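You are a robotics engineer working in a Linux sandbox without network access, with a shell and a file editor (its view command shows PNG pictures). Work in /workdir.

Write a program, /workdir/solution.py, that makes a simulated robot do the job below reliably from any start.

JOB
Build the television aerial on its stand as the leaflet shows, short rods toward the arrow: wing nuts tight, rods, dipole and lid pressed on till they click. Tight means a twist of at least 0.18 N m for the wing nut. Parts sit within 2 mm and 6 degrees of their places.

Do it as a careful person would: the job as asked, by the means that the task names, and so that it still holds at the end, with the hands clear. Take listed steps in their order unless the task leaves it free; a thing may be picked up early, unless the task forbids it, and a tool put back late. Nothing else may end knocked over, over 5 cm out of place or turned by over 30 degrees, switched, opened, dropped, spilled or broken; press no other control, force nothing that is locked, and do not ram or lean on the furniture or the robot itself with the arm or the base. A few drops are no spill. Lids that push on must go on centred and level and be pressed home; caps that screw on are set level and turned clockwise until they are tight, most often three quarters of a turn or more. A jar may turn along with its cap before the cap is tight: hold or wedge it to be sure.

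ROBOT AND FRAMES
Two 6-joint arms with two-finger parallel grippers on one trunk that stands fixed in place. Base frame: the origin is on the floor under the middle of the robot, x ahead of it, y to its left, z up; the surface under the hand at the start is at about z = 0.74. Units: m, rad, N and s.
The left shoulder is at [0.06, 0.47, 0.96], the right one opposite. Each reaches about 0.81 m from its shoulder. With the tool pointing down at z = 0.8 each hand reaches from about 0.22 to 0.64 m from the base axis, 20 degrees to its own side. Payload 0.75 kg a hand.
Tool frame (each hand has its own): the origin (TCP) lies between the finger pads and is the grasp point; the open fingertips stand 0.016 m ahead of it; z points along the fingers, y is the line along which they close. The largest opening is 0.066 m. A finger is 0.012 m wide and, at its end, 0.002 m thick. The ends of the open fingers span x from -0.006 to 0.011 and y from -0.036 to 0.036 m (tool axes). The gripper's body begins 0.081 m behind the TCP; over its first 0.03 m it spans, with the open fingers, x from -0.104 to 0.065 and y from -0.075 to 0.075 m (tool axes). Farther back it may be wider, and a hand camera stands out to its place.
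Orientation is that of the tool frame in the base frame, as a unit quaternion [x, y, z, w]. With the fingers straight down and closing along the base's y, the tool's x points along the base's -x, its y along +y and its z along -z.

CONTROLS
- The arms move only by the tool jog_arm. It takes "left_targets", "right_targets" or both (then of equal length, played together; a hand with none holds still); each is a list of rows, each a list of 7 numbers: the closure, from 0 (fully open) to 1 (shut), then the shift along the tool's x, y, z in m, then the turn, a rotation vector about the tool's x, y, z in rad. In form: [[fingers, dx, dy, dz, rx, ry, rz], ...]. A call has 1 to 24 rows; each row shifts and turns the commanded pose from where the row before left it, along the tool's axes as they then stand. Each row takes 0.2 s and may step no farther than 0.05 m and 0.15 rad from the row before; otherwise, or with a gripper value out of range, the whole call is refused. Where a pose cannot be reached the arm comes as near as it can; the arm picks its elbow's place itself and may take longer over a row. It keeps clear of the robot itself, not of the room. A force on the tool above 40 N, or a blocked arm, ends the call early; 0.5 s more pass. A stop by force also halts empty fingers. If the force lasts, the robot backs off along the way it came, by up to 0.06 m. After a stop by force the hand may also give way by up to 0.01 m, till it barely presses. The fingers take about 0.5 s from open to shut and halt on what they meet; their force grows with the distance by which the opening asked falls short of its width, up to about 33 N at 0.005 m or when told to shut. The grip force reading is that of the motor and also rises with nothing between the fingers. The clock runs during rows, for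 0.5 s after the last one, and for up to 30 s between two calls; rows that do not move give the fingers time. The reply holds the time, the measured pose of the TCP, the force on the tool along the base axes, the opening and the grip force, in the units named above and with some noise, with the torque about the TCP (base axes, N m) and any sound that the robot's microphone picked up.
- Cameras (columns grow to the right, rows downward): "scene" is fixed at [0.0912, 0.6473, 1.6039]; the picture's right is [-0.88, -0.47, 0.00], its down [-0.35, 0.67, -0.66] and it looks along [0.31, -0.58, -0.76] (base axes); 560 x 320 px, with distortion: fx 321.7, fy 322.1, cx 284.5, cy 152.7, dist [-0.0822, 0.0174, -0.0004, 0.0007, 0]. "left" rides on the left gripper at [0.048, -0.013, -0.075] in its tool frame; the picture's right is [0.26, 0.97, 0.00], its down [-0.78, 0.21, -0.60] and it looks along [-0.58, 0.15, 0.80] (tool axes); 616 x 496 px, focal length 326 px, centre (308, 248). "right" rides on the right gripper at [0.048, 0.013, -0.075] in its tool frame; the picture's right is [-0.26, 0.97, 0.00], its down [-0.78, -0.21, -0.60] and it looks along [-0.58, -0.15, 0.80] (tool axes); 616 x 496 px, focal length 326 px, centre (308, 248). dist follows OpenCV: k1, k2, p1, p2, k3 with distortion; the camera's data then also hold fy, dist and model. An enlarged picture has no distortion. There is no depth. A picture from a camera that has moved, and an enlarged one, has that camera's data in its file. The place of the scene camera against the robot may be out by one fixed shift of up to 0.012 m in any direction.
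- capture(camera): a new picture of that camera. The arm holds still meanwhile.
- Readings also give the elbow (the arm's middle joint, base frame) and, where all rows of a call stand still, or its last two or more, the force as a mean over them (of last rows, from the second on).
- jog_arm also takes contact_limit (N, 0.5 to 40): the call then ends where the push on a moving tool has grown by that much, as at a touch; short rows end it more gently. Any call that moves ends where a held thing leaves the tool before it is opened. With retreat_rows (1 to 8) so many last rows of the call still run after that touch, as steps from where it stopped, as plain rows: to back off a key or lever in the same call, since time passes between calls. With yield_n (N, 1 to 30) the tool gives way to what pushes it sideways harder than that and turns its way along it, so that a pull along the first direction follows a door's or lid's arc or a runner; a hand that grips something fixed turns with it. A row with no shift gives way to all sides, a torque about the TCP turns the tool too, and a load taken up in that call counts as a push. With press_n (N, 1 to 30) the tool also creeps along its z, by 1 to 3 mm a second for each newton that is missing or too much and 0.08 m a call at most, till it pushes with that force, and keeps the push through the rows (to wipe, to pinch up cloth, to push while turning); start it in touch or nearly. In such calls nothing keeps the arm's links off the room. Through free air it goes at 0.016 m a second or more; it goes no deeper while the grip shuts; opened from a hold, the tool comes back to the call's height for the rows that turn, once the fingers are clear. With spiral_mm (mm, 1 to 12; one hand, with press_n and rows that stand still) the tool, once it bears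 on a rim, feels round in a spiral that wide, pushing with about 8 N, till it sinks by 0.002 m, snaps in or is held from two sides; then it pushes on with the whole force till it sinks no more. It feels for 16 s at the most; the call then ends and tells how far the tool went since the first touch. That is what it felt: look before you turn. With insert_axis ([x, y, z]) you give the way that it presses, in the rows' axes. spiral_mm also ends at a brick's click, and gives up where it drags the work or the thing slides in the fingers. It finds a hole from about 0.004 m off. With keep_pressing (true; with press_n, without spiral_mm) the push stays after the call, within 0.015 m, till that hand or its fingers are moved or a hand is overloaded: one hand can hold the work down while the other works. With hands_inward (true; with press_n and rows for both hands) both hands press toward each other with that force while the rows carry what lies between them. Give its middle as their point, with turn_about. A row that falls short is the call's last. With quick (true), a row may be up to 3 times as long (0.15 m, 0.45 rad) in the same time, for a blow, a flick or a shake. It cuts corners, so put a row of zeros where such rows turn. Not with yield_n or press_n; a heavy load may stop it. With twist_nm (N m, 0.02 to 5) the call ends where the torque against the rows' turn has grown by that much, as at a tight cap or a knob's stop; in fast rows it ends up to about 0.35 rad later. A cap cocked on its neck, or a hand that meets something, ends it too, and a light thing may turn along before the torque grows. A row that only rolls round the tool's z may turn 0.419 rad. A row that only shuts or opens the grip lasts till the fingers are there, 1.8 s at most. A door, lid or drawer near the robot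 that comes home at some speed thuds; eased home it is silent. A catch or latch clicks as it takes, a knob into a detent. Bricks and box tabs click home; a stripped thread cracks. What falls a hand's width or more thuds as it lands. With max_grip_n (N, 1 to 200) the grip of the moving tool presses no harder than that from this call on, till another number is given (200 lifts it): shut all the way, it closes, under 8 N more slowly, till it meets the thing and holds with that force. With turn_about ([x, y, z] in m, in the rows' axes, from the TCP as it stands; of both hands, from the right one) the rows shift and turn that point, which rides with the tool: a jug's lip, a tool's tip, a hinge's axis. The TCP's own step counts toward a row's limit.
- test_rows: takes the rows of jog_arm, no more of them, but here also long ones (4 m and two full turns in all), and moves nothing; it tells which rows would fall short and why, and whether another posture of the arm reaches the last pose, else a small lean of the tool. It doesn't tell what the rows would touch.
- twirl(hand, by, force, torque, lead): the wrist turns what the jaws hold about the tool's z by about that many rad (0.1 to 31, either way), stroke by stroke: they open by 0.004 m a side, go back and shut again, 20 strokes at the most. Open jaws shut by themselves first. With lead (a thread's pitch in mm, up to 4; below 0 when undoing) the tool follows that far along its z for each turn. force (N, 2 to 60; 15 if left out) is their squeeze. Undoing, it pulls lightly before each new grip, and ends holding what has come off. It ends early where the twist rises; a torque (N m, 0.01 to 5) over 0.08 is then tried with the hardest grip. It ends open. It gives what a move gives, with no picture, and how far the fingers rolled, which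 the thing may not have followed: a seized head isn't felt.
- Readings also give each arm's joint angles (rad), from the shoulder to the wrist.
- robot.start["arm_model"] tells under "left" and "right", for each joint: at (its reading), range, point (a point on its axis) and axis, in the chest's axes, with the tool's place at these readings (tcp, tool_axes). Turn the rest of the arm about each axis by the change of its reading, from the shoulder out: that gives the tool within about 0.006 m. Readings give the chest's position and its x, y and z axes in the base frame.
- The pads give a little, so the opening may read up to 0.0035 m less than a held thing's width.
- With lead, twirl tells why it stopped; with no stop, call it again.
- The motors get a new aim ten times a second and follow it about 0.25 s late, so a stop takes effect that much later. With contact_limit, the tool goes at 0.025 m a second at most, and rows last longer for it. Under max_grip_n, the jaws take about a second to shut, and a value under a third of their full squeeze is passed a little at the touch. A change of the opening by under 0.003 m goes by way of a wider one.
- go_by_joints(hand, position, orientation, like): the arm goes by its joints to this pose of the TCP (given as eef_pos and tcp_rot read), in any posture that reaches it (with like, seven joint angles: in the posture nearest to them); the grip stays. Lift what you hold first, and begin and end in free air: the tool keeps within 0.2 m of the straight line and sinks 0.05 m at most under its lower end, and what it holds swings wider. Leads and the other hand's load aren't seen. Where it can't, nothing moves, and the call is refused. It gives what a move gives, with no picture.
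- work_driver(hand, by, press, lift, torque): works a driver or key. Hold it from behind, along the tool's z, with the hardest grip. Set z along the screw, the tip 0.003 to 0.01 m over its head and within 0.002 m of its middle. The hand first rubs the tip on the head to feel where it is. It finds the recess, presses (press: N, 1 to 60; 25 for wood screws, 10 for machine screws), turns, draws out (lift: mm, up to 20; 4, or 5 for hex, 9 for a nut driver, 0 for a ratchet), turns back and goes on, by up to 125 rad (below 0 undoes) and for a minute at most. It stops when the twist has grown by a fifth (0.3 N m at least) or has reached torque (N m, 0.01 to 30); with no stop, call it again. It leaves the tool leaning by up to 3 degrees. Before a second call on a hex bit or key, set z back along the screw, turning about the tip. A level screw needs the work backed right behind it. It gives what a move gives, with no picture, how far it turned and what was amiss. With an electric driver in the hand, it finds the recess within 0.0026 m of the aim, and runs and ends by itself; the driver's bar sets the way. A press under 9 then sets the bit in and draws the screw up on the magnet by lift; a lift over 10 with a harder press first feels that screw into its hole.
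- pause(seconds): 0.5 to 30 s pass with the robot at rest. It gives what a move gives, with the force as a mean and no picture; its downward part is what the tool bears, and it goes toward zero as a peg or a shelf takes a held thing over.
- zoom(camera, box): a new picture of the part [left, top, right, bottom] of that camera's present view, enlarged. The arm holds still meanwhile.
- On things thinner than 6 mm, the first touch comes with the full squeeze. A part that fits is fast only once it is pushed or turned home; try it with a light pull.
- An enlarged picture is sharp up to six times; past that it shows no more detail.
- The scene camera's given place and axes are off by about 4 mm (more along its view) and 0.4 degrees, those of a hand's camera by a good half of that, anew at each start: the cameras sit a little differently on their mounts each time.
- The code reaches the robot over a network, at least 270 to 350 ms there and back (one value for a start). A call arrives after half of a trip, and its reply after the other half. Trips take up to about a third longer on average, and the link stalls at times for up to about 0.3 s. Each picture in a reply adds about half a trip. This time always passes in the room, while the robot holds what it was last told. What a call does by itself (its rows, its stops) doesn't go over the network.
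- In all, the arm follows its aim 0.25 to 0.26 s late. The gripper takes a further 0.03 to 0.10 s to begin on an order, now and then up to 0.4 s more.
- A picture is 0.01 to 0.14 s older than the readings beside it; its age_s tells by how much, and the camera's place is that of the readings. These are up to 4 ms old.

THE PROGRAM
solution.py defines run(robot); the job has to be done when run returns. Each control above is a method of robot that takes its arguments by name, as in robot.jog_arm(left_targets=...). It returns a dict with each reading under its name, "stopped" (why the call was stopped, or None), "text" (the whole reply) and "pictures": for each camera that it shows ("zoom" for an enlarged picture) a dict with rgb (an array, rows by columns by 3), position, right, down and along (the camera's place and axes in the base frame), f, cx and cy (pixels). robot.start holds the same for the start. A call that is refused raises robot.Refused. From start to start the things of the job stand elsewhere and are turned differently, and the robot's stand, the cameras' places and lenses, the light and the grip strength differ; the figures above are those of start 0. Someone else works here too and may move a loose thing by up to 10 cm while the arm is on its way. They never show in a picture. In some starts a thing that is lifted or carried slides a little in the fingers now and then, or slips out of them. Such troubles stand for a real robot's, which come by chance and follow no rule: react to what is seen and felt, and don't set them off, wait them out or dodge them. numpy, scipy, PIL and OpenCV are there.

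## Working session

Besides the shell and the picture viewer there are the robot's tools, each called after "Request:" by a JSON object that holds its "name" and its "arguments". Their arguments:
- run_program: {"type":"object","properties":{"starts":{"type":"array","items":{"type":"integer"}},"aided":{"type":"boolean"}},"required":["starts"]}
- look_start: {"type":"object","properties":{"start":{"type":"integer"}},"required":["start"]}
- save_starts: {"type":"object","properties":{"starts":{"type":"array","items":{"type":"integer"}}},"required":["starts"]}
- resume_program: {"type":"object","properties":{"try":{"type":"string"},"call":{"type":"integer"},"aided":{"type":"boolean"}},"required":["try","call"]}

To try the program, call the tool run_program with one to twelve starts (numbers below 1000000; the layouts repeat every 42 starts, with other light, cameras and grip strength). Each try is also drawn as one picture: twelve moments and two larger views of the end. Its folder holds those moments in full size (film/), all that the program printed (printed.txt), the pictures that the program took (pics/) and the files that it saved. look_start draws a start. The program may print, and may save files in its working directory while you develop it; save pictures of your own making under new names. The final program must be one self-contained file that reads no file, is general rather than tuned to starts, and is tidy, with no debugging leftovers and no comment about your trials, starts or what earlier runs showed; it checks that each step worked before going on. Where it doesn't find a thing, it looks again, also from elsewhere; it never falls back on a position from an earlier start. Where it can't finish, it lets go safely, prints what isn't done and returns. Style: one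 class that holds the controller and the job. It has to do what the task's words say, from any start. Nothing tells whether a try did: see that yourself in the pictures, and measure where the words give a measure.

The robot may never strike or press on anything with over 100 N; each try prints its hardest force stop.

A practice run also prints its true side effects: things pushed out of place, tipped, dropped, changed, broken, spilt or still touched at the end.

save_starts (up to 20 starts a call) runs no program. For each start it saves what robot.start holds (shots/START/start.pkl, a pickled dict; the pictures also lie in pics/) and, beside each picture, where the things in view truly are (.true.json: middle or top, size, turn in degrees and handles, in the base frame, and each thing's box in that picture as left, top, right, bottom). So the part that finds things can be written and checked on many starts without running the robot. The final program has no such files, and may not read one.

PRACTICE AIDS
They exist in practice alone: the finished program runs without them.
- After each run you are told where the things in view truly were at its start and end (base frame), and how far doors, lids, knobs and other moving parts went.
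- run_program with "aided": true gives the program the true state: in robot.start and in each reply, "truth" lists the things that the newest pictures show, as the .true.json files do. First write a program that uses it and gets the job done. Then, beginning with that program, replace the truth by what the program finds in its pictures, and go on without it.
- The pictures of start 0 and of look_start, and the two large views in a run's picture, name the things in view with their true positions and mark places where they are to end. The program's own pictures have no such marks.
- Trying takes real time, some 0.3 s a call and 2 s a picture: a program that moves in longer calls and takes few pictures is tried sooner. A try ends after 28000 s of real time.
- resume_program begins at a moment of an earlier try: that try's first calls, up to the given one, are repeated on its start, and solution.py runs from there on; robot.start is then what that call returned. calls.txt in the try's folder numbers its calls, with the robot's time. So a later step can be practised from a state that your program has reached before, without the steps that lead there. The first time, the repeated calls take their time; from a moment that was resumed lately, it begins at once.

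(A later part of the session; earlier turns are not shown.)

```bash
cd /workdir; cat src/z_dev.py; echo ----; cat runs/027_start2/log.txt | cut -c1-220; echo; echo ------; cat runs/027_start6/log.txt | cut -c1-220 | tail -50
```

```text
# ================= development only
import pickle, os, json, time, sys, traceback
np.set_printoptions(precision=2, suppress=True, linewidth=200)
KINDS = {'aerial stand': 'stand', 'aerial boom': 'boom', 'boom clamp': 'clamp', 'reflector bracket': 'bracket', 'balun board': 'balun', 'wing nut': 'nut',
         'folded dipole': 'dipole', 'dipole lid': 'lid', 'reflector rod': 'reflector', 'long director rod': 'red', 'medium director rod': 'yellow', 'short director rod': 'green'}
def log(*a):
    with open('log.txt', 'a') as f: print(f'[{Spy.count}]', *a, file=f)
def mm(x): return (np.array(x) / [MM, MM, MM, DEG, DEG, DEG]).round(1)
def brief(T): return f'{(T[:3,3]*1e3).round(1)} yaw {heading(T)/DEG:.1f} up {(T[:3,2]/DEG).round(1)[:2]}'
class Spy:
    count = 0
    def __init__(s, robot): s.r = robot; s.start = robot.start; s.Refused = robot.Refused
    def __getattr__(s, name):
        f = getattr(s.r, name)
        def g(**k):
            r = f(**k); Spy.count += 1
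            extra = [l for l in r['text'].split('\n') if not l.startswith(('time_s', 'left_', 'right_', 'chest', 'truth', 'left joints', 'right joints', 'stops so far'))] if name not in ('capture', 'zoom') else []
            if r.get('stopped') or extra: log('   reply', name, r.get('stopped'), [e for e in extra if e])
            with open('trace.txt', 'a') as t: print(Spy.count, name, {a: (len(v) if 'targets' in a else v) for a, v in k.items() if a not in ('like', 'position', 'orientation')}, r.get('time_s'), *[r.get(h + x) for h in HANDS if h in str(k) for x in ('_eef_pos', '_joint angles', '_force', '_ft_torque', '_gripper_width')], file=t)
            if 'truth' in r: Spy.truth = r['truth']
            return r
        return g
def overlay(view, items):
    im = ((view.rgb[..., ::-1] / 255.) ** 0.7 * 255).astype(np.uint8).copy() if not hasattr(view, 'im') else view.im
    for shape, C, bl, col in items:
        s = samples(view, shape, C, bl, 500)
        if len(s.p):
            for x, y in np.rint(image_edges(view, C, s)[0]).astype(int): im[y, x] = col
    view.im = im
    return im
def trace_fit(self, view, name, found, good):
    if not hasattr(view, 'n'):
        view.n = Spy.count; os.makedirs('fit', exist_ok=True)
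    shape = SHAPES[self.nodes[name].kind]
    C = found.C if found else inv(self.pose(view.camera)) @ self.pose(name)
    cv2.imwrite(f'fit/{view.n:04d}.jpg', overlay(view, [(shape, C, self.blockers(view, name), (0, 255, 255) if good else (0, 0, 255))]), [1, 93])
    log('  fit', name, 'none' if not found else f'{"ok" if good else "BAD"} score {found.score:.2f} odd {found.odd:.1f} share {found.share:.2f} away {mm(found.away)}')
AerialBuilder.trace_fit = trace_fit
def checkpoint(self, tag):
    os.makedirs('state', exist_ok=True)
    d = {k: v for k, v in vars(self).items() if k != 'robot'}; d['_start'] = self.robot.start; d['_count'] = Spy.count
    pickle.dump(d, open(f'state/{Spy.count:04d}_{tag}.pkl', 'wb')); log('CHECKPOINT', tag, 't', self.reply['time_s'], 'cpu', round(time.process_time()))
AerialBuilder.checkpoint = checkpoint
def revive(robot, path):
    d = pickle.load(open(path, 'rb')); b = AerialBuilder.__new__(AerialBuilder)
    spy = Spy(robot); spy.start = d.pop('_start'); Spy.count = d.pop('_count'); vars(b).update(d); b.robot = spy
    return b
def begin(robot):
    if robot.start.get('time_s', 1) > 0 or 'left_eef_pos' not in robot.start:
        return revive(robot, open('/workdir/src/resume.txt').read().strip())
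    return AerialBuilder(Spy(robot))
def true_pose(t):
    kind = KINDS[t['name']]; c = SHAPES[kind].corners; mid = (c.min(0) + c.max(0)) / 2
    if kind == 'balun': mid[2] = 0.01
    return kind, frame(rz(t['yaw'] * DEG), t['centre']) @ shift(*-mid)
def from_truth(self, things):
    n = {}
    for t in things:
        kind, T = true_pose(t); n[kind] = n.get(kind, 0) + 1
        self.add(f'{kind} {n[kind]}' if kind in ('nut', *ROD_LENGTHS) else kind, None, T, spread(1, 1, 0.5, 0.2, 0.2, 0.6), kind=kind)
def show_truth(self, hand, *kinds, above=0.):
    r = self.robot.capture(camera='scene')
    for t in (r['truth']['things'] if isinstance(r['truth'], dict) else r['truth']):
        if KINDS.get(t['name']) in kinds and t['centre'][2] > above: log('   TRUTH', {k: v for k, v in t.items() if k not in ('box', 'size')})

def state(b, hand, tag=''):
    r = b.reply
    log(tag, 'F', r[hand + '_force'], 'M', r[hand + '_ft_torque'], 'w', r[hand + '_gripper_width'], r[hand + '_gripper_force'], 'lag', ((b.q[hand] - b.aim[hand]) * 1e3).round(0), 'tool', (b.pose(hand)[:3, 3] * 1e3).round(1))

def dump_views(self, views):
    pickle.dump(dict(shots=[dict(rgb=v.rgb, f=v.f, c=v.c, hand=v.hand, q=v.q, width=v.width, close=v.close, truth=[]) for v in views], start=self.robot.start), open('survey.pkl', 'wb'))
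AerialBuilder.dump_views = dump_views
----
[0] travel right 24 spare 0 [30. 30.]
[2] travel left 13 spare 0 [30. 30.]
[4] travel left 10 spare 0 [30. 30.]
[6] travel left 28 spare 0 [30. 30.]
[9] travel left 16 spare 0 [30. 30.]
[11] travel left 21 spare 0 [30. 30.]
[13] travel left 17 spare 0 [30. 30.]
[15] travel left 20 spare 0 [30. 30.]
[16] travel right 27 spare 0 [30. 30.]
[19] travel right 10 spare 0 [30. 30.]
[21] travel right 27 spare 0 [30. 30.]
[24] travel right 15 spare 0 [30. 30.]
[26] travel right 21 spare 0 [30. 30.]
[28] travel right 17 spare 0 [30. 30.]
[30] mat view 0 (0.93, 1)
[30] mat view 1 (0.91, 3)
[30] mat view 2 (0.89, 2)
[30] mat view 3 (0.88, 1)
[30] mat view 4 (0.83, 1)
[30] mat view 5 (0.82, 0)
[30] mat view 6 (0.87, 2)
[30] mat view 7 (0.88, 0)
[30] mat view 8 (0.87, 0)
[30] mat view 9 (0.88, 0)
[30] mat view 10 (0.65, 1)
[30] mat view 11 (0.69, 1)
[30]   spot [581. -55.] view 7 2.04 ['lid 1.77 t3', 'lid 1.25 t177']
[30]   fit lid ok score 0.84 odd 0.2 share 1.00 away [ 0.3  0.9 -2.1  1.6 -0.2  0.1]
[30]   fit lid ok score 0.73 odd 3.8 share 1.00 away [-0.4 -2.2  5.9 -5.9  0.3 -0.2]
[30]   fit lid ok score 0.70 odd 0.5 share 0.79 away [ 0.6 -0.1 -0.6  0.3 -0.5 -0. ]
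[30]   fit lid ok score 0.71 odd 1.5 share 1.00 away [-0.1 -0.6  1.7  0.6  0.3  0. ]
[30] accepted lid 1.77 [579.4 -56.1 748.1] yaw 5.4 up [-0.3  0.1] 3 low 748
[30]   spot [355. -33.] view 0 1.92 ['dipole 0.71 t1']
[30]   fit dipole ok score 0.45 odd 0.0 share 1.00 away [-0.1 -0.   0.1 -0.   0.2  0. ]
[30]   fit dipole ok score 0.44 odd 0.8 share 0.84 away [-0.9 -1.2 -0.4 -0.3 -0.5 -0. ]
[30]   fit dipole ok score 0.45 odd 1.8 share 0.96 away [ 0.8 -1.3  1.  -0.4 -0.3 -0.2]
[30]   fit dipole ok score 0.54 odd 3.9 share 0.59 away [ 0.2 -1.3  1.4 -0.1 -0.6  0.1]
[30] accepted dipole 0.71 [354.4 -29.9 745.5] yaw -179.3 up [-0.1  0.3] 3 low 745
[30]   spot [459. -15.] view 6 1.84 ['stand 1.20 t1']
[30]   fit stand ok score 0.56 odd 0.2 share 0.97 away [-0.  -0.6  1.9 -0.1  0.6  0.2]
[30]   fit stand ok score 0.53 odd 4.6 share 0.92 away [-0.7  0.3 -1.6  0.6  0.3 -0.1]
[30]   fit stand ok score 0.52 odd 2.7 share 0.90 away [-0.4  0.9 -0.6  0.   0.2 -0. ]
[30]   fit stand ok score 0.50 odd 0.8 share 0.93 away [-0.6  0.  -1.2  0.   0.3 -0.1]
[30]   fit stand ok score 0.64 odd 1.1 share 0.94 away [ 0.3  0.4 -0.7 -0.1 -0.2 -0.1]
[30] accepted stand 1.2 [459.1 116.6 747.6] yaw -89.7 up [-0.3 -0.1] 4 low 747
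[30]   spot [ 611. -211.] view 6 2.1 ['red 0.95 t1', 'red 0.59 t87']
[30]   fit red 1 ok score 0.46 odd 0.1 share 1.00 away [ 1.4 -0.7 -1.2 -0.4 -1.4 -0.6]
[30]   fit red 1 ok score 0.41 odd 1.9 share 1.00 away [ 0.4 -1.  -0.  -0.7  0.9 -0.8]
[30]   fit red 1 ok score 0.54 odd 0.9 share 1.00 away [-1.  -0.6  0.5  0.3 -0.2  0.1]
[30]   fit red 1 ok score 0.58 odd 6.5 share 1.00 away [ 0.3  0.2  1.9  1.  -0.4  1. ]
[30] accepted red 1 0.95 [ 615.6 -211.6  742.8] yaw -2.9 up [-2.   0.9] 3 low 742
[30]   spot [ 342. -209.] view 8 1.71 ['red 0.53 t7', 'red 0.29 t173']
[30]   fit red 2 ok score 0.60 odd 0.0 share 1.00 away [ 0.3 -0.   0.4 -0.1 -1.  -0.1]
[30]   fit red 2 ok score 0.36 odd 6.8 share 0.61 away [ 1.3 -0.9  3.6 -0.5  2.9  0.5]
[30] accepted red 2 0.53 [ 339.8 -211.2  746.7] yaw -88.2 up [4.9 3.4] 1 low 745
[30]   spot [ 520. -402.] view 9 2.11 ['yellow 0.88 t4', 'yellow 0.53 t90', 'clamp -0.31 t108']
[30]   fit yellow 1 ok score 0.47 odd 0.3 share 1.00 away [ 1.7  0.1 -0.3  0.2 -4.6  0.1]
[30]   fit yellow 1 ok score 0.46 odd 5.8 share 1.00 away [ 0.1 -1.   1.7 -2.   0.2  0. ]
[30]   fit yellow 1 ok score 0.43 odd 2.5 share 1.00 away [ 0.3 -0.4  0.9 -0.5 -0.5  0.5]
[30]   fit yellow 1 ok score 0.48 odd 2.5 share 1.00 away [ 1.7 -1.3 -2.1 -0.7 -0.2 -0.1]
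[30]   fit yellow 1 ok score 0.42 odd 1.9 share 0.59 away [ 0.3  0.7  1.1 -0.3  0.6 -0.2]
[30] accepted yellow 1 0.88 [ 521.2 -403.2  744.1] yaw -49.4 up [-2.7  1.6] 4 low 744
[30]   spot [ 363. -249.] view 8 2.05 ['yellow 0.66 t8', 'yellow 0.31 t172', 'clamp -0.13 t89']
[30]   fit yellow 2 ok score 0.65 odd 0.1 share 1.00 away [ 0.8 -0.1 -0.7 -0.6 -2.8  0.4]
[30]   fit yellow 2 BAD score 0.25 odd 4.9 share 0.88 away [ 2.1 -0.2  2.1  1.6 -3.9  0. ]
[30]   fit yellow 2 ok score 0.53 odd 23.7 share 0.90 away [-2.9  0.6  8.3 -0.2  6.9 -0.1]
[30] accepted yellow 2 0.66 [ 362.6 -250.6  740.9] yaw -94.1 up [-0.5  4.5] 2 low 740
[30]   spot [336. 171.] view 4 1.61 ['clamp 0.39 t3']
[30]   fit clamp ok score 0.34 odd 0.2 share 1.00 away [-2.6 -0.6  2.1 -1.4  0.3 -0.3]
[30]   fit clamp ok score 0.51 odd 25.0 share 0.85 away [-14.6  -1.5   5.7  -5.1   8.2   1.9]
[30]   fit clamp ok score 0.35 odd 38.7 share 0.73 away [ 1.   1.9 -5.3  2.9 -4.4 -0.8]
[30]   fit clamp ok score 0.38 odd 8.9 share 1.00 away [-1.8 -1.3  1.1 -0.1 -0.6  1.1]
[30] accepted clamp 0.39 [337.3 196.8 753.6] yaw -96.5 up [ 4.6 -6.5] 3 low 749
[30]   spot [ 401. -377.] view 10 2.19 ['green 0.84 t1', 'green 0.53 t91', 'balun -0.43 t21']
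[30]   fit green 1 ok score 0.47 odd 0.5 share 1.00 away [ 0.8  1.7  0.1  5.3 -2.  -1.8]
[30]   fit green 1 ok score 0.47 odd 10.5 share 1.00 away [-0.2 -2.7 -1.6 -2.8  0.2  1.7]
[30]   fit green 1 ok score 0.29 odd 2.9 share 1.00 away [ 1.3  0.4  0.5  0.1 -2.3  0.1]
[30]   fit green 1 ok score 0.45 odd 1.8 share 1.00 away [-0.5 -0.6  0.5  0.1  1.1 -0.1]
[30] accepted green 1 0.84 [ 400.6 -377.2  739.7] yaw -147.4 up [1.4 5.1] 3 low 738
[30]   spot [ 467. -188.] view 6 2.17 ['green 0.72 t6', 'green 0.08 t101']
[30]   fit green 2 ok score 0.36 odd 0.1 share 1.00 away [-0.5  0.6  1.  -0.4  0.7  0.1]
[30]   fit green 2 ok score 0.36 odd 9.3 share 1.00 away [ 2.7 -1.5 -3.4 -1.9 -5.1 -1.3]
[30]   fit green 2 ok score 0.40 odd 4.7 share 1.00 away [-1.1  0.3  1.2  0.4  3.6 -0.1]
[30]   fit green 2 ok score 0.57 odd 4.3 share 0.75 away [-0.2 -0.1  0.2 -0.7 -0.9 -0.6]
[30] accepted green 2 0.72 [ 466.5 -184.2  746.7] yaw -3.6 up [ 1.9 -1.9] 3 low 746
[30]   spot [579.  84.] view 7 0.85 ['balun 0.41 t16', 'balun -0.68 t114']
[30]   fit balun ok score 0.66 odd 0.4 share 1.00 away [-0.1 -0.   0.1  5.2 -0.9 -0. ]
[30]   fit balun ok score 0.53 odd 10.6 share 1.00 away [  0.5  -1.9   2.4 -17.4  -8.2  -1.5]
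[30]   fit balun ok score 0.56 odd 4.3 share 1.00 away [ 0.6  0.7 -1.2 -1.6  1.2  0.1]
[30]   fit balun ok score 0.47 odd 2.1 share 0.70 away [-0.2  0.3  0.2  0.4 -0.7  0.5]
[30] accepted balun 0.41 [586.6 100.8 748.3] yaw -13.2 up [-2.1 -0.8] 3 low 746
[30]   spot [445. 442.] view 0 2.04 ['reflector 0.62 t3']
[30]   fit reflector 1 ok score 0.32 odd 1.5 share 0.55 away [-10.7   0.2   1.7   1.9  -5.6  -4.8]
[30]   fit reflector 1 BAD score 0.09 odd 1.8 share 1.00 away [ 2.1  0.4 -0.8  0.2 -0.4  1.5]
[30]   fit reflector 1 ok score 0.25 odd 5.2 share 0.56 away [-4.9  0.1  4.2  1.2  0.3  3.1]
[30]   fit reflector 1 BAD score 0.14 odd 1.2 share 1.00 away [ 1.7  0.  -1.3  0.2 -0.5  0.2]
[30]   fit reflector 1 BAD score 0.13 odd 4.4 share 1.00 away [ 1.4 -1.6 -3.6 -1.8  0.7 -0.7]
[30]   fit reflector 1 BAD score 0.15 odd 13.4 share 1.00 away [ 6.   1.4 -6.3  1.9  1.4  1.1]
[30] accepted reflector 1 0.62 [442.3 424.2 752.6] yaw 80.9 up [ 3.8 -8.7] 5 low 751
[30]   spot [360. 371.] view 5 1.86 []
[30]   spot [463. 523.] view 5 1.85 ['reflector 0.72 t4', 'reflector 0.38 t174']
[30]   fit reflector 2 ok score 0.42 odd 0.0 share 1.00 away [-0.1 -0.2 -0.6 -0.3  0.1  0. ]
[30]   fit reflector 2 ok score 0.52 odd 1.3 share 0.37 away [-1.6  0.7 -0.9 -0.2  0.3 -0.1]
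[30]   fit reflector 2 ok score 0.61 odd 1.9 share 0.80 away [ 0.6 -1.   1.   0.2 -2.1  0.1]
[30]   fit reflector 2 ok score 0.44 odd 1.1 share 1.00 away [-0.9 -0.1 -1.1 -0.1 -0.2  0. ]
[30] accepted reflector 2 0.72 [465.1 525.9 740.9] yaw -83.5 up [ 0.6 -1.8] 3 low 741
[30]   spot [361. 373.] view 5 1.86 []
[30]   spot [357. 293.] view 1 1.69 []
[30]   spot [361. 294.] view 3 1.59 ['bracket 0.47 t1']
[30]   fit bracket ok score 0.37 odd 0.0 share 0.89 away [-0.  -0.2 -0.3  0.1  0.   0. ]
[30]   fit bracket ok score 0.35 odd 8.7 share 1.00 away [-0.8 -0.9  3.  -0.4  0.3  0.1]
[30]   fit bracket ok score 0.39 odd 8.3 share 1.00 away [ 0.1  2.6  2.4  0.1 -0.1  0.1]
[30]   fit bracket BAD score 0.24 odd 5.0 share 0.68 away [ 0.6  1.   1.2 -0.   0.2 -0.5]
[30] accepted bracket 0.47 [357.5 325.5 748.6] yaw -89.5 up [-0.4 -0.2] 3 low 748
[30]   spot [408. 573.] view 5 1.58 ['reflector 0.79 t18', 'reflector 0.81 t73']
[30]   spot [287. 348.] view 2 1.51 ['reflector -0.17 t97']
[30]   spot [375. 569.] view 4 1.51 ['reflector 0.12 t13', 'reflector -0.03 t168']
[30]   spot [371. 568.] view 5 1.5 ['reflector -0.36 t94']
[30]   spot [448. 442.] view 4 1.5 ['reflector 0.62 t2', 'reflector 0.21 t93']
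[30]   fit reflector 3 ok score 0.50 odd 1.1 share 0.91 away [ 1.2 -0.3 -5.1 -3.   0.7 -0.9]
[30]   fit reflector 3 ok score 0.57 odd 10.4 share 0.73 away [-3.2 -1.1 10.5  4.  -1.3  1.2]
[30]   fit reflector 3 ok score 0.31 odd 14.0 share 0.85 away [ 2.5 -0.7  0.1 -0.1  0.3  0.3]
[30]   fit reflector 3 ok score 0.45 odd 3.8 share 0.91 away [ 0.4 -0.   1.2  0.3  0.3 -0.6]
[30] accepted reflector 3 0.62 [446.9 439.  744.4] yaw -89.2 up [ 0.2 -0.7] 3 low 744
[30]   spot [281. 202.] view 2 1.32 ['boom 0.75 t2']
[30]   fit boom ok score 0.75 odd 0.1 share 1.00 away [-0.1 -0.3 -0.2 -0.9  0.1 -0. ]
[30]   fit boom ok score 0.57 odd 3.7 share 0.50 away [ 1.2 -0.1  1.5 -0.  -0.2  0. ]
[30]   fit boom ok score 0.57 odd 2.1 share 0.45 away [ 0.1 -0.2  1.1 -0.8 -0.1 -0.1]
[30]   fit boom ok score 0.66 odd 1.6 share 0.90 away [ 0.  -0.1  0.7 -0.  -0.4 -0. ]
[30] accepted boom 0.75 [289.2 118.7 748. ] yaw -89.8 up [-0.5 -0.2] 3 low 747
[30]   spot [417. 364.] view 2 1.9 ['nut 1.11 t8', 'nut 0.04 t166']
[30]   fit nut 1 ok score 0.43 odd 0.2 share 1.00 away [ 0.4  0.4 -2.   0.9 -0.4 -1.3]
[30]   fit nut 1 ok score 0.40 odd 2.7 share 1.00 away [-1.3  0.3  1.5 -0.2  2.   0.2]
[30]   fit nut 1 ok score 0.45 odd 6.3 share 1.00 away [-0.9 -0.2  3.4 -0.4  1.1 -0.2]
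[30]   fit nut 1 ok score 0.41 odd 1.7 share 1.00 away [ 0.2 -0.1 -0.3 -0.9  0.8  0.3]
[30]   fit nut 1 ok score 0.39 odd 16.0 share 1.00 away [ 1.5  0.7 -1.8 -0.8  0.9  0.6]
[30]   fit nut 1 ok score 0.34 odd 2.1 share 1.00 away [ 0.   0.7 -0.6 -0.3  0.3 -0.1]
[30] accepted nut 1 1.11 [419.3 367.3 745.8] yaw 33.3 up [-1.8 -2.9] 5 low 745
< truncated lines 213-230 >
...  red 1 [ 618.6 -220.9  742.5] yaw -3.0 up [-1.9  0.6] 
    red 2 [ 343.3 -218.4  746.3] yaw -89.0 up [1.1 0.1] 
    yellow 1 [ 521.4 -412.8  740.4] yaw -49.7 up [-0.5 -0.1] 
    yellow 2 [ 364.6 -258.1  741.2] yaw -94.4 up [-0.5  4.3] 
    clamp [339.9 192.4 753.8] yaw -96.7 up [ 4.4 -6.8] 
    green 1 [ 402.2 -379.7  739.6] yaw -147.8 up [-0.5  1.4] 
    green 2 [ 467.9 -187.6  746.9] yaw -3.8 up [ 0.2 -0.8] 
    balun [588.6  97.1 748.1] yaw -13.5 up [-2.1 -0.7] 
    reflector 1 [444.5 421.3 751.4] yaw 81.1 up [ 4.3 -8.4] 
    reflector 2 [466.  521.5 742.7] yaw -83.6 up [ 0.2 -2.2] 
    bracket [357.7 323.  747.4] yaw -89.6 up [-0.3 -0.1] 
    reflector 3 [448.  435.4 746.6] yaw -89.3 up [-0.1 -0. ] 
    boom [288.7 117.1 747.5] yaw -89.8 up [-0.2 -0. ] 
    nut 1 [418.4 365.7 746.4] yaw 33.5 up [-0.3 -0.7] 
    nut 2 [544.9 163.9 747. ] yaw 74.8 up [ 0.3 -0.6] 
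    nut 3 [590.8 331.6 747.1] yaw 28.2 up [-0.1  0.1]
[30] CHECKPOINT survey t 79.1 cpu 65
[30] WAY boom left 0.0 direct (0, 0)
[30] CLEARING lid
[30] travel right 38 spare 0 [30. 24.]
[33]   fit lid ok score 0.74 odd 0.9 share 1.00 away [ 0.6  1.1  1.7 -0.7 -0.4 -0.1]
[33] take lid right change [ 0.1  0.5  0.5 -0.7 -0.1 -0.2] opening 0.066 lean 32
[35]   fit lid ok score 0.79 odd 0.5 share 1.00 away [ 0.   0.3 -0.3 -0.   0.2 -0. ]
[36]    settle [-2.5 -3.  -0.5] [-0.  -0.1  0.2]
[37]    settle [-1.3  0.6  4.2] [-0.1  0.2  0.3]
[38]    grasp error [ 1.4  0.3 -3.5  0.2  0.1  0. ]
[39] gripped F [-6.8, -6.3, 0.8] M [0.15, -0.02, 0.02] w 0.0531 32.6 lag [ 1. -9.  4.  9.  3. -2.] tool [571.7 -65.  774.8]
[40] travel right 39 spare 0 [13. 22.]
[43]   fit lid ok score 0.68 odd 1.9 share 0.99 away [ 2.2 -0.2  0.  -2.1 -1.7 -0.3]
[48] WAY boom left 0.0 direct (0, 0)
[48] travel right 23 spare 0 [20. 30.]
[49] travel left 29 spare 0 [30. 30.]
[52]   fit boom ok score 0.75 odd 1.8 share 1.00 away [ 0.1 -2.4 -0.4 -2.1 -0.2  0.1]
[52]   fit clamp ok score 0.34 odd 28.9 share 0.88 away [ 2.1 -2.9 -1.9 -1.2 -2.9  1.5]
[52]   fit dipole ok score 0.65 odd 9.5 share 1.00 away [-1.4  0.6  1.1 -0.2 -0.1 -0.2]
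[52] take boom left change [-2.3  0.2 -0.2 -0.3  0.1 -0.7] opening 0.028999999999999998 lean 0
[54]   fit boom ok score 0.72 odd 0.5 share 1.00 away [ 0.1 -0.3  0.1 -0.4  0.1  0.1]
[55]    settle [ 2.3 -1.   0.4] [0.3 0.2 0.1]
[56]    settle [ 0.4 -1.3  1.5] [ 0.1 -0.1 -0.5]
[57]    grasp error [ 0.8 -0.3 -0.6  0.3  0.4 -0.1]
[58] gripped F [-2.5, 3.3, 1.3] M [0.13, 0.01, -0.02] w 0.0141 33.6 lag [ -4. -12.  12.  -9.  -3.  -0.] tool [288.6 113.3 767.9]
[59] mount boom left cost 0.0 ['stand']
[59] travel left 29 spare 0 [11. 29.]
[62]   fit boom ok score 0.58 odd 0.3 share 0.77 away [ 0.  -0.4  0.4 -1.9 -0.   0. ]
[62]   fit stand ok score 0.61 odd 5.2 share 0.28 away [-1.5  0.4 -0.7 -0.6  0.  -0.1]
[64]   fit boom ok score 0.57 odd 0.1 share 0.77 away [-0.  -0.1 -0.  -0.4  0.  -0. ]
[64]   fit stand ok score 0.57 odd 19.8 share 0.43 away [-0.7  0.4 -4.3 -0.   0.2  0. ]
[66]   fit boom ok score 0.59 odd 0.1 share 0.78 away [-0.  -0.1 -0.  -0.3  0.   0. ]
[66]   fit stand ok score 0.62 odd 3.3 share 0.40 away [-0.3 -0.4 -0.5  0.2  0.  -0.1]
[66]    settle [-0.4 -0.1 -3.9] [0.6 0.1 0.4]
[66]    doubt [0.4 0.4 0.4 1.3 0.2 0.1]
[66] CHECKPOINT hover boom t 213.0 cpu 127
[67] touch [ 0.3 -1.8 23.   0.1 -0.  -0.2] F [0.9, -0.2, 1.4] M [0.1, 0.16, 0.04] w 0.0141 33.2 lag [ -2.  -1. -15.   4.  11.  -1.] tool [461.1 112.3 875.8]
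[68] wiggled [-0.5 -3.  17.3  0.3  0.  -0.3] F [3.2, -2.3, 1.5] M [0.09, 0.11, -0.01] w 0.0141 32.4 lag [ 1. -1.  1.  0. -7. -4.] tool [459.9 113.1 870. ]
[69] z 18 [ 1.2 -2.1 18.7  0.2 -0.7 -0.1] F [-10.7, 7.1, -2.1] M [-0.07, -0.03, -0.05] w 0.0141 32.9 lag [ 7. -1.  7.  5.  8. -3.] tool [460.8 111.6 871.5]
[70] z 13 [ 1.  -1.8 15.7 -0.1 -0.4 -0.1] F [-9.3, 5.3, 0.7] M [0.08, 0.2, 0.0] w 0.0141 33.2 lag [  8. -11.  14.  14.  -0. -10.] tool [461.3 111.7 868.6]
[71] z 8 [ 1.  -1.6  8.6 -0.2  0.   0.2] F [-11.2, 5.0, 1.7] M [0.07, 0.29, -0.11] w 0.0141 32.8 lag [ 11. -11.  13.  17.  10.  -6.] tool [461.5 111.6 861.4]
[72] z 3 [ 1.3 -1.1  4.2  0.2 -0.2 -0.1] F [-4.8, -0.2, 15.3] M [0.2, 0.48, -0.01] w 0.0141 33.5 lag [ 14. -10.  -6.  17.  19.  -1.] tool [461.8 111.4 857. ]
[73] push 0 [ 1.4 -1.   4.1  0.4 -0.4 -0.2] F [-6.6, -0.6, 13.2] M [0.06, 0.34, -0.01] w 0.0141 33.2 lag [ 14. -18.  -5.  17.  11.  -2.] tool [461.9 111.3 856.9]
[74]    TRUTH {'name': 'aerial boom', 'centre': [0.461, 0.112, 0.846], 'yaw': -90.0, 'tilt': 1, 'foot_top_z': [0.832, 0.86]}
[79]   fit stand ok score 0.49 odd 6.1 share 0.83 away [-1.8  0.5 -0.5  0.2  0.5 -0.1]
[79]   fit boom ok score 0.71 odd 5.5 share 0.95 away [ 0.8  2.3  0.1 -1.6  0.3  0.3]
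[79] PLACED boom [ 2.7  0.3  5.3 -1.4 -0.4  0.1] [0.4 0.5 0.5 1.8 0.3 0.2]
[80]    TRUTH {'name': 'aerial boom', 'centre': [0.461, 0.112, 0.846], 'yaw': -90.0, 'tilt': 0, 'foot_top_z': [0.832, 0.86]}
[80] CHECKPOINT done boom t 230.2 cpu 128
[80] WAY clamp left 0.0 direct (0, 0)
[80] travel left 16 spare 0 [28. 30.]
[82]   fit clamp ok score 0.50 odd 2.3 share 1.00 away [ 0.5  0.6 -1.9 -0.3 -1.1 -0.1]
[82] take clamp left change [ 0.2  0.5 -1.1 -0.3 -1.1 -0.1] opening 0.036 lean 6
[84]   fit clamp ok score 0.45 odd 4.2 share 1.00 away [-0.1 -0.3 -1.4 -0.  -0.2 -0.1]
[85]    settle [ 2.   0.3 -0.4] [ 0.1 -0.4  0.1]
[86]    settle [ 0.1 -0.1  1.1] [-0.3 -0.5 -0. ]
[87]    grasp error [-0.5  0.7 -0.6  0.1 -0.3 -0.1]
[88] gripped F [-1.9, 1.8, 3.5] M [0.02, 0.12, -0.01] w 0.0215 33.1 lag [  0. -11.   2.   2.   1.  -2.] tool [341.7 194.1 771.1]
[89] mount clamp left cost 0.0 ['boom', 'stand']
[89] travel left 22 spare 0 [15. 22.]
[91]   fit clamp ok score 0.34 odd 0.9 share 1.00 away [ 0.4 -0.3  0.3 -1.7 -2.7 -0.6]
[91]   fit boom ok score 0.59 odd 3.0 share 0.36 away [ 1.2  0.8  1.4  0.  -0.2  0.1]
[91]   fit stand ok score 0.62 odd 8.3 share 0.34 away [-0.5  0.8  0.6  0.6  0.  -0.1]
[93]   fit clamp ok score 0.34 odd 0.2 share 1.00 away [ 0.  -0.  -0.1 -0.2 -0.1 -0. ]
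[93]   fit boom ok score 0.55 odd 1.3 share 0.39 away [ 0.6  0.  -0.1  0.1 -0.1 -0. ]
[93]   fit stand ok score 0.64 odd 7.3 share 0.29 away [-1.1  0.2  0.1  0.2 -0.  -0.2]
[95]   fit clamp ok score 0.34 odd 1.0 share 1.00 away [ 0.1 -0.   0.2 -0.1 -0.2 -0. ]
[95]   fit boom ok score 0.55 odd 1.1 share 0.43 away [-0.2 -0.1  0.4  0.  -0.1  0. ]
[95]   fit stand ok score 0.51 odd 3.3 share 0.33 away [-0.1  0.  -0.   0.1 -0.2 -0.3]
[95]    settle [-2.6  0.1 -2.9] [-0.1 -0.4  0.3]
[96]    settle [1.7 1.1 0.5] [ 0.   0.  -0.2]
[97]    settle [ 0.7 -0.3  1.2] [ 0.1  0.1 -0.2]
[98]    doubt [0.5 0.4 0.4 1.  0.3 0.1]
[98] CHECKPOINT hover clamp t 266.4 cpu 138
[99] touch [-0.3 -0.2 11.5  0.3 -0.2 -0.1] F [1.9, -1.4, 13.5] M [0.11, 0.28, -0.08] w 0.0215 32.7 lag [  4.  -4. -18.   3.  16.  -9.] tool [463.3 120.3 871.3]
[100] wiggled [-0.  -0.  11.5  0.8 -0.6  0.2] F [-5.5, 4.3, 3.4] M [-0.26, -0.11, -0.04] w 0.0215 32.5 lag [  1. -12.  -9.   1.   2.  -2.] tool [463.3 120.1 871.3]
[101] z 3 [ 1.5  1.8 11.5  0.5 -0.8  0. ] F [-8.3, 6.3, 9.3] M [0.02, -0.04, 0.0] w 0.0215 32.8 lag [  3. -27.  -2.   2.   3.   1.] tool [465.2 118.7 871.3]
[102] z -2 [ 1.6  2.6  9.7  1.1 -0.7 -0.2] F [-1.0, 0.5, 24.8] M [0.07, 0.33, -0.01] w 0.0219 32.8 lag [ -0. -47. -16.  -1.   9.  -4.] tool [465.8 118.6 869.5]
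[103] push 0 [ 2.   2.6  8.   1.4 -0.8 -0.2] F [2.5, -2.7, 25.2] M [0.08, 0.29, 0.01] w 0.0218 32.7 lag [  1. -53. -14.  -2.  -1.  -3.] tool [465.7 118.2 867.8]
[104]    TRUTH {'name': 'boom clamp', 'centre': [0.465, 0.131, 0.856], 'yaw': -90.0, 'tilt': 1, 'foot_top_z': [0.85, 0.862]}
[109]   fit boom ok score 0.65 odd 1.2 share 0.48 away [ 0.6 -0.3  0.3  0.1 -0.  -0.1]
[109]   fit stand ok score 0.57 odd 9.3 share 0.47 away [-0.1  1.   0.7  0.2  0.2  0. ]
[109]   fit clamp ok score 0.39 odd 39.8 share 1.00 away [ 0.2  1.8  9.4 -2.1  0.5  0.4]
[109] PLACED clamp [ 2.1  4.1 18.4 -1.  -0.3  0. ] [0.4 0.4 0.5 2.  0.7 0.2]
[110]    TRUTH {'name': 'boom clamp', 'centre': [0.464, 0.131, 0.854], 'yaw': -90.0, 'tilt': 37, 'foot_top_z': [0.842, 0.865]}
[110] CHECKPOINT done clamp t 279.7 cpu 138
[110] WAY bracket left 0.1 direct (0, 0)
[110] travel left 46 spare 0 [23. 24.]
[113]   fit bracket ok score 0.48 odd 1.1 share 1.00 away [-0.8  0.6  1.5  0.5  0.  -0.1]
[113]   fit nut 1 none
[113]   fit stand none
[113] take bracket left change [-0.5 -0.3  0.   0.1 -0.  -0.2] opening 0.0288 lean 8
[115]   fit bracket ok score 0.48 odd 0.2 share 1.00 away [0.  0.  0.2 0.2 0.1 0. ]
[116]    settle [ 2.4  0.3 -0.5] [-0.1 -0.3  0.1]
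[117]    settle [ 0.8 -0.5  1. ] [-0.6  0.2  0. ]
[118]    grasp error [ 0.4 -1.3 -1.   0.5  0.1  0. ]
[119] gripped F [-5.5, 0.7, 2.9] M [-0.02, 0.03, 0.02] w 0.0139 33.4 lag [  4. -16.   5.  12.   4.  -8.] tool [358.3 333.6 780.8]
[120] mount bracket left cost 0.1 ['boom']
[120] travel left 23 spare 0 [17. 20.]
[122]   fit bracket ok score 0.58 odd 0.1 share 0.84 away [-0.1 -0.2  0.6 -0.6 -0.1 -0.3]
[122]   fit boom none
[124]   fit bracket ok score 0.56 odd 0.1 share 0.84 away [ 0. -0. -0.  0. -0.  0.]
[124]   fit boom none
[126]   fit bracket ok score 0.56 odd 0.1 share 0.84 away [-0. -0.  0.  0.  0.  0.]
[126]   fit boom none
[126]    settle [ 0.6  1.1 -3.2] [-1.1 -0.3  0.1]
[127]    settle [ 1.3 -0.8  0.2] [-0.7 -0.  -0.3]
[128]    settle [ 0.4 -1.2  1.1] [-0.5  0.2  0.2]
[129]    doubt [1.5 2.1 1.2 0.6 0.3 0.4]
[129] CHECKPOINT hover bracket t 347.4 cpu 184
[130] touch [ 0.3  3.3 12.7  1.7 -0.1  0.4] F [0.8, 0.4, 2.3] M [0.01, 0.14, 0.0] w 0.0138 33.1 lag [-2. -9. -6. 10.  4. -8.] tool [465.5 345.3 885.7]
[131] wiggled [ 0.2  1.9  9.2  1.7 -0.2  0.3] F [-1.9, 1.2, 0.8] M [0.07, -0.02, 0.01] w 0.0138 33.0 lag [ 2. -8.  2. 11. -2. -8.] tool [464.  345.4 882.1]
[132] z 5 [-0.1  2.4  6.6  0.5 -0.1  0.3] F [-5.0, 2.2, -0.5] M [0.03, -0.15, 0.02] w 0.0138 32.9 lag [  1. -11.   8.  10.  -7.  -4.] tool [465.2 345.6 879.6]
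[133] z 0 [ 0.3 -0.3 -0.6  0.8  0.   0.1] F [1.5, 0.5, 1.7] M [0.01, 0.16, -0.01] w 0.0138 33.5 lag [-2. -9. -6.  8.  4. -2.] tool [462.4 345.  872.4]
[134] push 0 [ 0.3 -1.6 -2.6  0.7  0.   0.1] F [-0.2, 0.3, 2.3] M [-0.02, 0.06, 0.03] w 0.0138 32.3 lag [ -1. -12.  -4.  10.  -2.  -2.] tool [461.1 345.  870.4]
[135]    TRUTH {'name': 'reflector bracket', 'centre': [0.462, 0.342, 0.882], 'yaw': -90.0, 'tilt': 1, 'foot_top_z': [0.835, 0.929]}
[140]   fit boom ok score 0.74 odd 5.1 share 0.57 away [-2.7 -1.1  0.3 -0.   0.3  0.2]
[140]   fit bracket BAD score 0.16 odd 3.0 share 0.88 away [-0.6 -0.5  0.9 -2.3 -1.9  0. ]
[140] PLACED bracket [ 5.   0.1 -3.1  0.8 -0.6 -0. ] [1.2 1.3 1.8 2.1 2.  2. ]
[141] CHECKPOINT done bracket t 360.9 cpu 184
[141] WAY dipole left 1.2 direct (0, 0)
[141] Traceback (most recent call last):
  File "solution.py", line 1895, in run
    if b.advance(b.steps[len(b.mounted)]): break
       ~~~~~~~~~^^^^^^^^^^^^^^^^^^^^^^^^^
  File "solution.py", line 1802, in advance
    aside = other not in self.mounted + ['stand', name] and self.clearing(other, name)
                                                            ~~~~~~~~~~~~~^^^^^^^^^^^^^
  File "solution.py", line 1344, in clearing
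    index = max(k for k, s in enumerate(self.steps) if s.kind == kind)
ValueError: max() iterable argument is empty


------
[75]   fit boom ok score 0.81 odd 0.1 share 0.80 away [-0.  -0.  -0.  -0.2  0.   0. ]
[75]   fit stand ok score 0.65 odd 1.8 share 0.40 away [-0.3 -0.6  0.1 -0.   0.   0.2]
[77]   fit boom ok score 0.84 odd 0.0 share 0.80 away [-0.  -0.  -0.  -0.1  0.   0. ]
[77]   fit stand ok score 0.67 odd 0.8 share 0.39 away [-0.2  0.2  0.2 -0.   0.2  0.1]
[77]    settle [-0.2 -0.2 -0.9] [ 0.7  0.3 -0.1]
[77]    doubt [0.3 0.4 0.3 1.2 0.2 0.1]
[77] CHECKPOINT hover boom t 250.2 cpu 120
[78] touch [-0.7 -2.2 24.5 -0.6  0.4 -0.2] F [2.8, -1.1, 0.8] M [0.1, 0.11, -0.06] w 0.0144 22.3 lag [ -3.   4. -14.   4.  15.   5.] tool [503.7  81.2 877.7]
[79] wiggled [-1.1 -3.2 19.9 -0.7  0.5 -0.1] F [-6.9, 3.9, -2.1] M [-0.11, -0.08, 0.04] w 0.0144 21.5 lag [-1.  4. -2.  5.  4.  1.] tool [502.7  81.5 873. ]
[80] z 18 [-0.5 -1.7 20.1 -0.3  0.3 -0.2] F [-5.0, 3.1, 1.2] M [0.16, 0.15, 0.04] w 0.0144 21.7 lag [  4.   4. -14.   2.  27.   6.] tool [504.1  81.1 873.3]
[81] z 13 [ 0.7 -1.5 11.1  0.2 -0.4 -0.2] F [-2.0, 1.7, 4.2] M [0.16, 0.22, -0.05] w 0.0144 22.0 lag [ 5.  4. -5.  8. 20. -1.] tool [504.1  80.  864.2]
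[82] z 8 [ 0.7 -1.4  6.6  0.6 -0.3 -0.1] F [-2.6, 0.2, 4.1] M [0.09, 0.32, -0.13] w 0.0144 22.0 lag [  8.   4.  -1.  12.  17. -10.] tool [504.1  80.1 859.7]
[83] z 3 [ 0.9 -1.2  6.3  0.  -0.  -0.1] F [-17.6, 11.0, 0.0] M [-0.03, 0.04, -0.06] w 0.0144 21.7 lag [10. -1. 11. 12. 16. -8.] tool [504.5  79.8 859.5]
[84] z -2 [ 0.9 -0.9  0.6  0.3 -0.3 -0.1] F [-7.1, 4.7, 6.4] M [0.19, 0.37, -0.11] w 0.0144 21.6 lag [ 11.  -1. -11.  11.  36.  -4.] tool [504.8  79.9 853.8]
[85] push 0 [ 0.8 -0.6 -0.9  0.4 -0.5  0.1] F [-10.7, 5.8, 9.0] M [-0.06, 0.22, -0.11] w 0.0144 22.4 lag [ 11.  -6. -11.  15.  26.  -5.] tool [505.   80.  852.3]
[86]    TRUTH {'name': 'aerial boom', 'centre': [0.506, 0.072, 0.846], 'yaw': -91.0, 'tilt': 0, 'foot_top_z': [0.832, 0.86]}
[91]   fit stand ok score 0.61 odd 0.4 share 0.88 away [0.1 0.4 0.1 0.1 0.1 0.1]
[91]   fit boom ok score 0.82 odd 1.9 share 0.91 away [ 0.3  1.   0.6 -1.8  0.6  0. ]
[91] PLACED boom [ 1.   0.2 -0.3 -1.5  0.1  0.1] [0.3 0.6 0.5 1.9 0.3 0.2]
[92]    TRUTH {'name': 'aerial boom', 'centre': [0.506, 0.072, 0.846], 'yaw': -91.0, 'tilt': 0, 'foot_top_z': [0.832, 0.86]}
[92] CHECKPOINT done boom t 267.6 cpu 121
[92] WAY clamp left 12.0 staged (24, -16)
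[92] travel left 11 spare 0 [22. 12.]
[94]   fit clamp ok score 0.82 odd 12.4 share 1.00 away [-1.3 -0.6  1.4 -7.2  0.  -0.1]
[94] take clamp left change [-1.1 -0.4  0.8 -7.   0.  -0.1] opening 0.04404932666308302 lean 34
[94] WAY clamp left 10.1 staged (0, 16)
[94] travel left 21 spare 0 [12. 11.]
[96]   fit clamp ok score 0.49 odd 13.3 share 1.00 away [ 2.1  6.   0.   5.9 -0.4 -0.2]
[96] take clamp left change [ 1.5  3.6  0.4  5.5 -0.3 -0.1] opening 0.03925640460910461 lean 23
[98]   fit clamp ok score 0.49 odd 1.8 share 1.00 away [ 0.2 -0.5  0.2  0.9  0.  -0.1]
[98] Traceback (most recent call last):
  File "solution.py", line 1895, in run
    if b.advance(b.steps[len(b.mounted)]): break
       ~~~~~~~~~^^^^^^^^^^^^^^^^^^^^^^^^^
  File "solution.py", line 1807, in advance
    if not self.take(name, way):
           ~~~~~~~~~^^^^^^^^^^^
  File "solution.py", line 1681, in take
    self.glide(hand, goal(0.008))
    ~~~~~~~~~~^^^^^^^^^^^^^^^^^^^
  File "solution.py", line 1210, in glide
    return self.follow(hand, self.line(hand, goal, pace), closure, **options)
                             ~~~~~~~~~^^^^^^^^^^^^^^^^^^
  File "solution.py", line 1185, in line
    return self.through(hand, [nudge(start, way * (k + 1) / count) for k in range(count)])
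           ~~~~~~~~~~~~^^^^^^^^^^^^^^^^^^^^^^^^^^^^^^^^^^^^^^^^^^^^^^^^^^^^^^^^^^^^^^^^^^^
  File "solution.py", line 1193, in through
    raise RuntimeError('the place is out of reach')
RuntimeError: the place is out of reach
```

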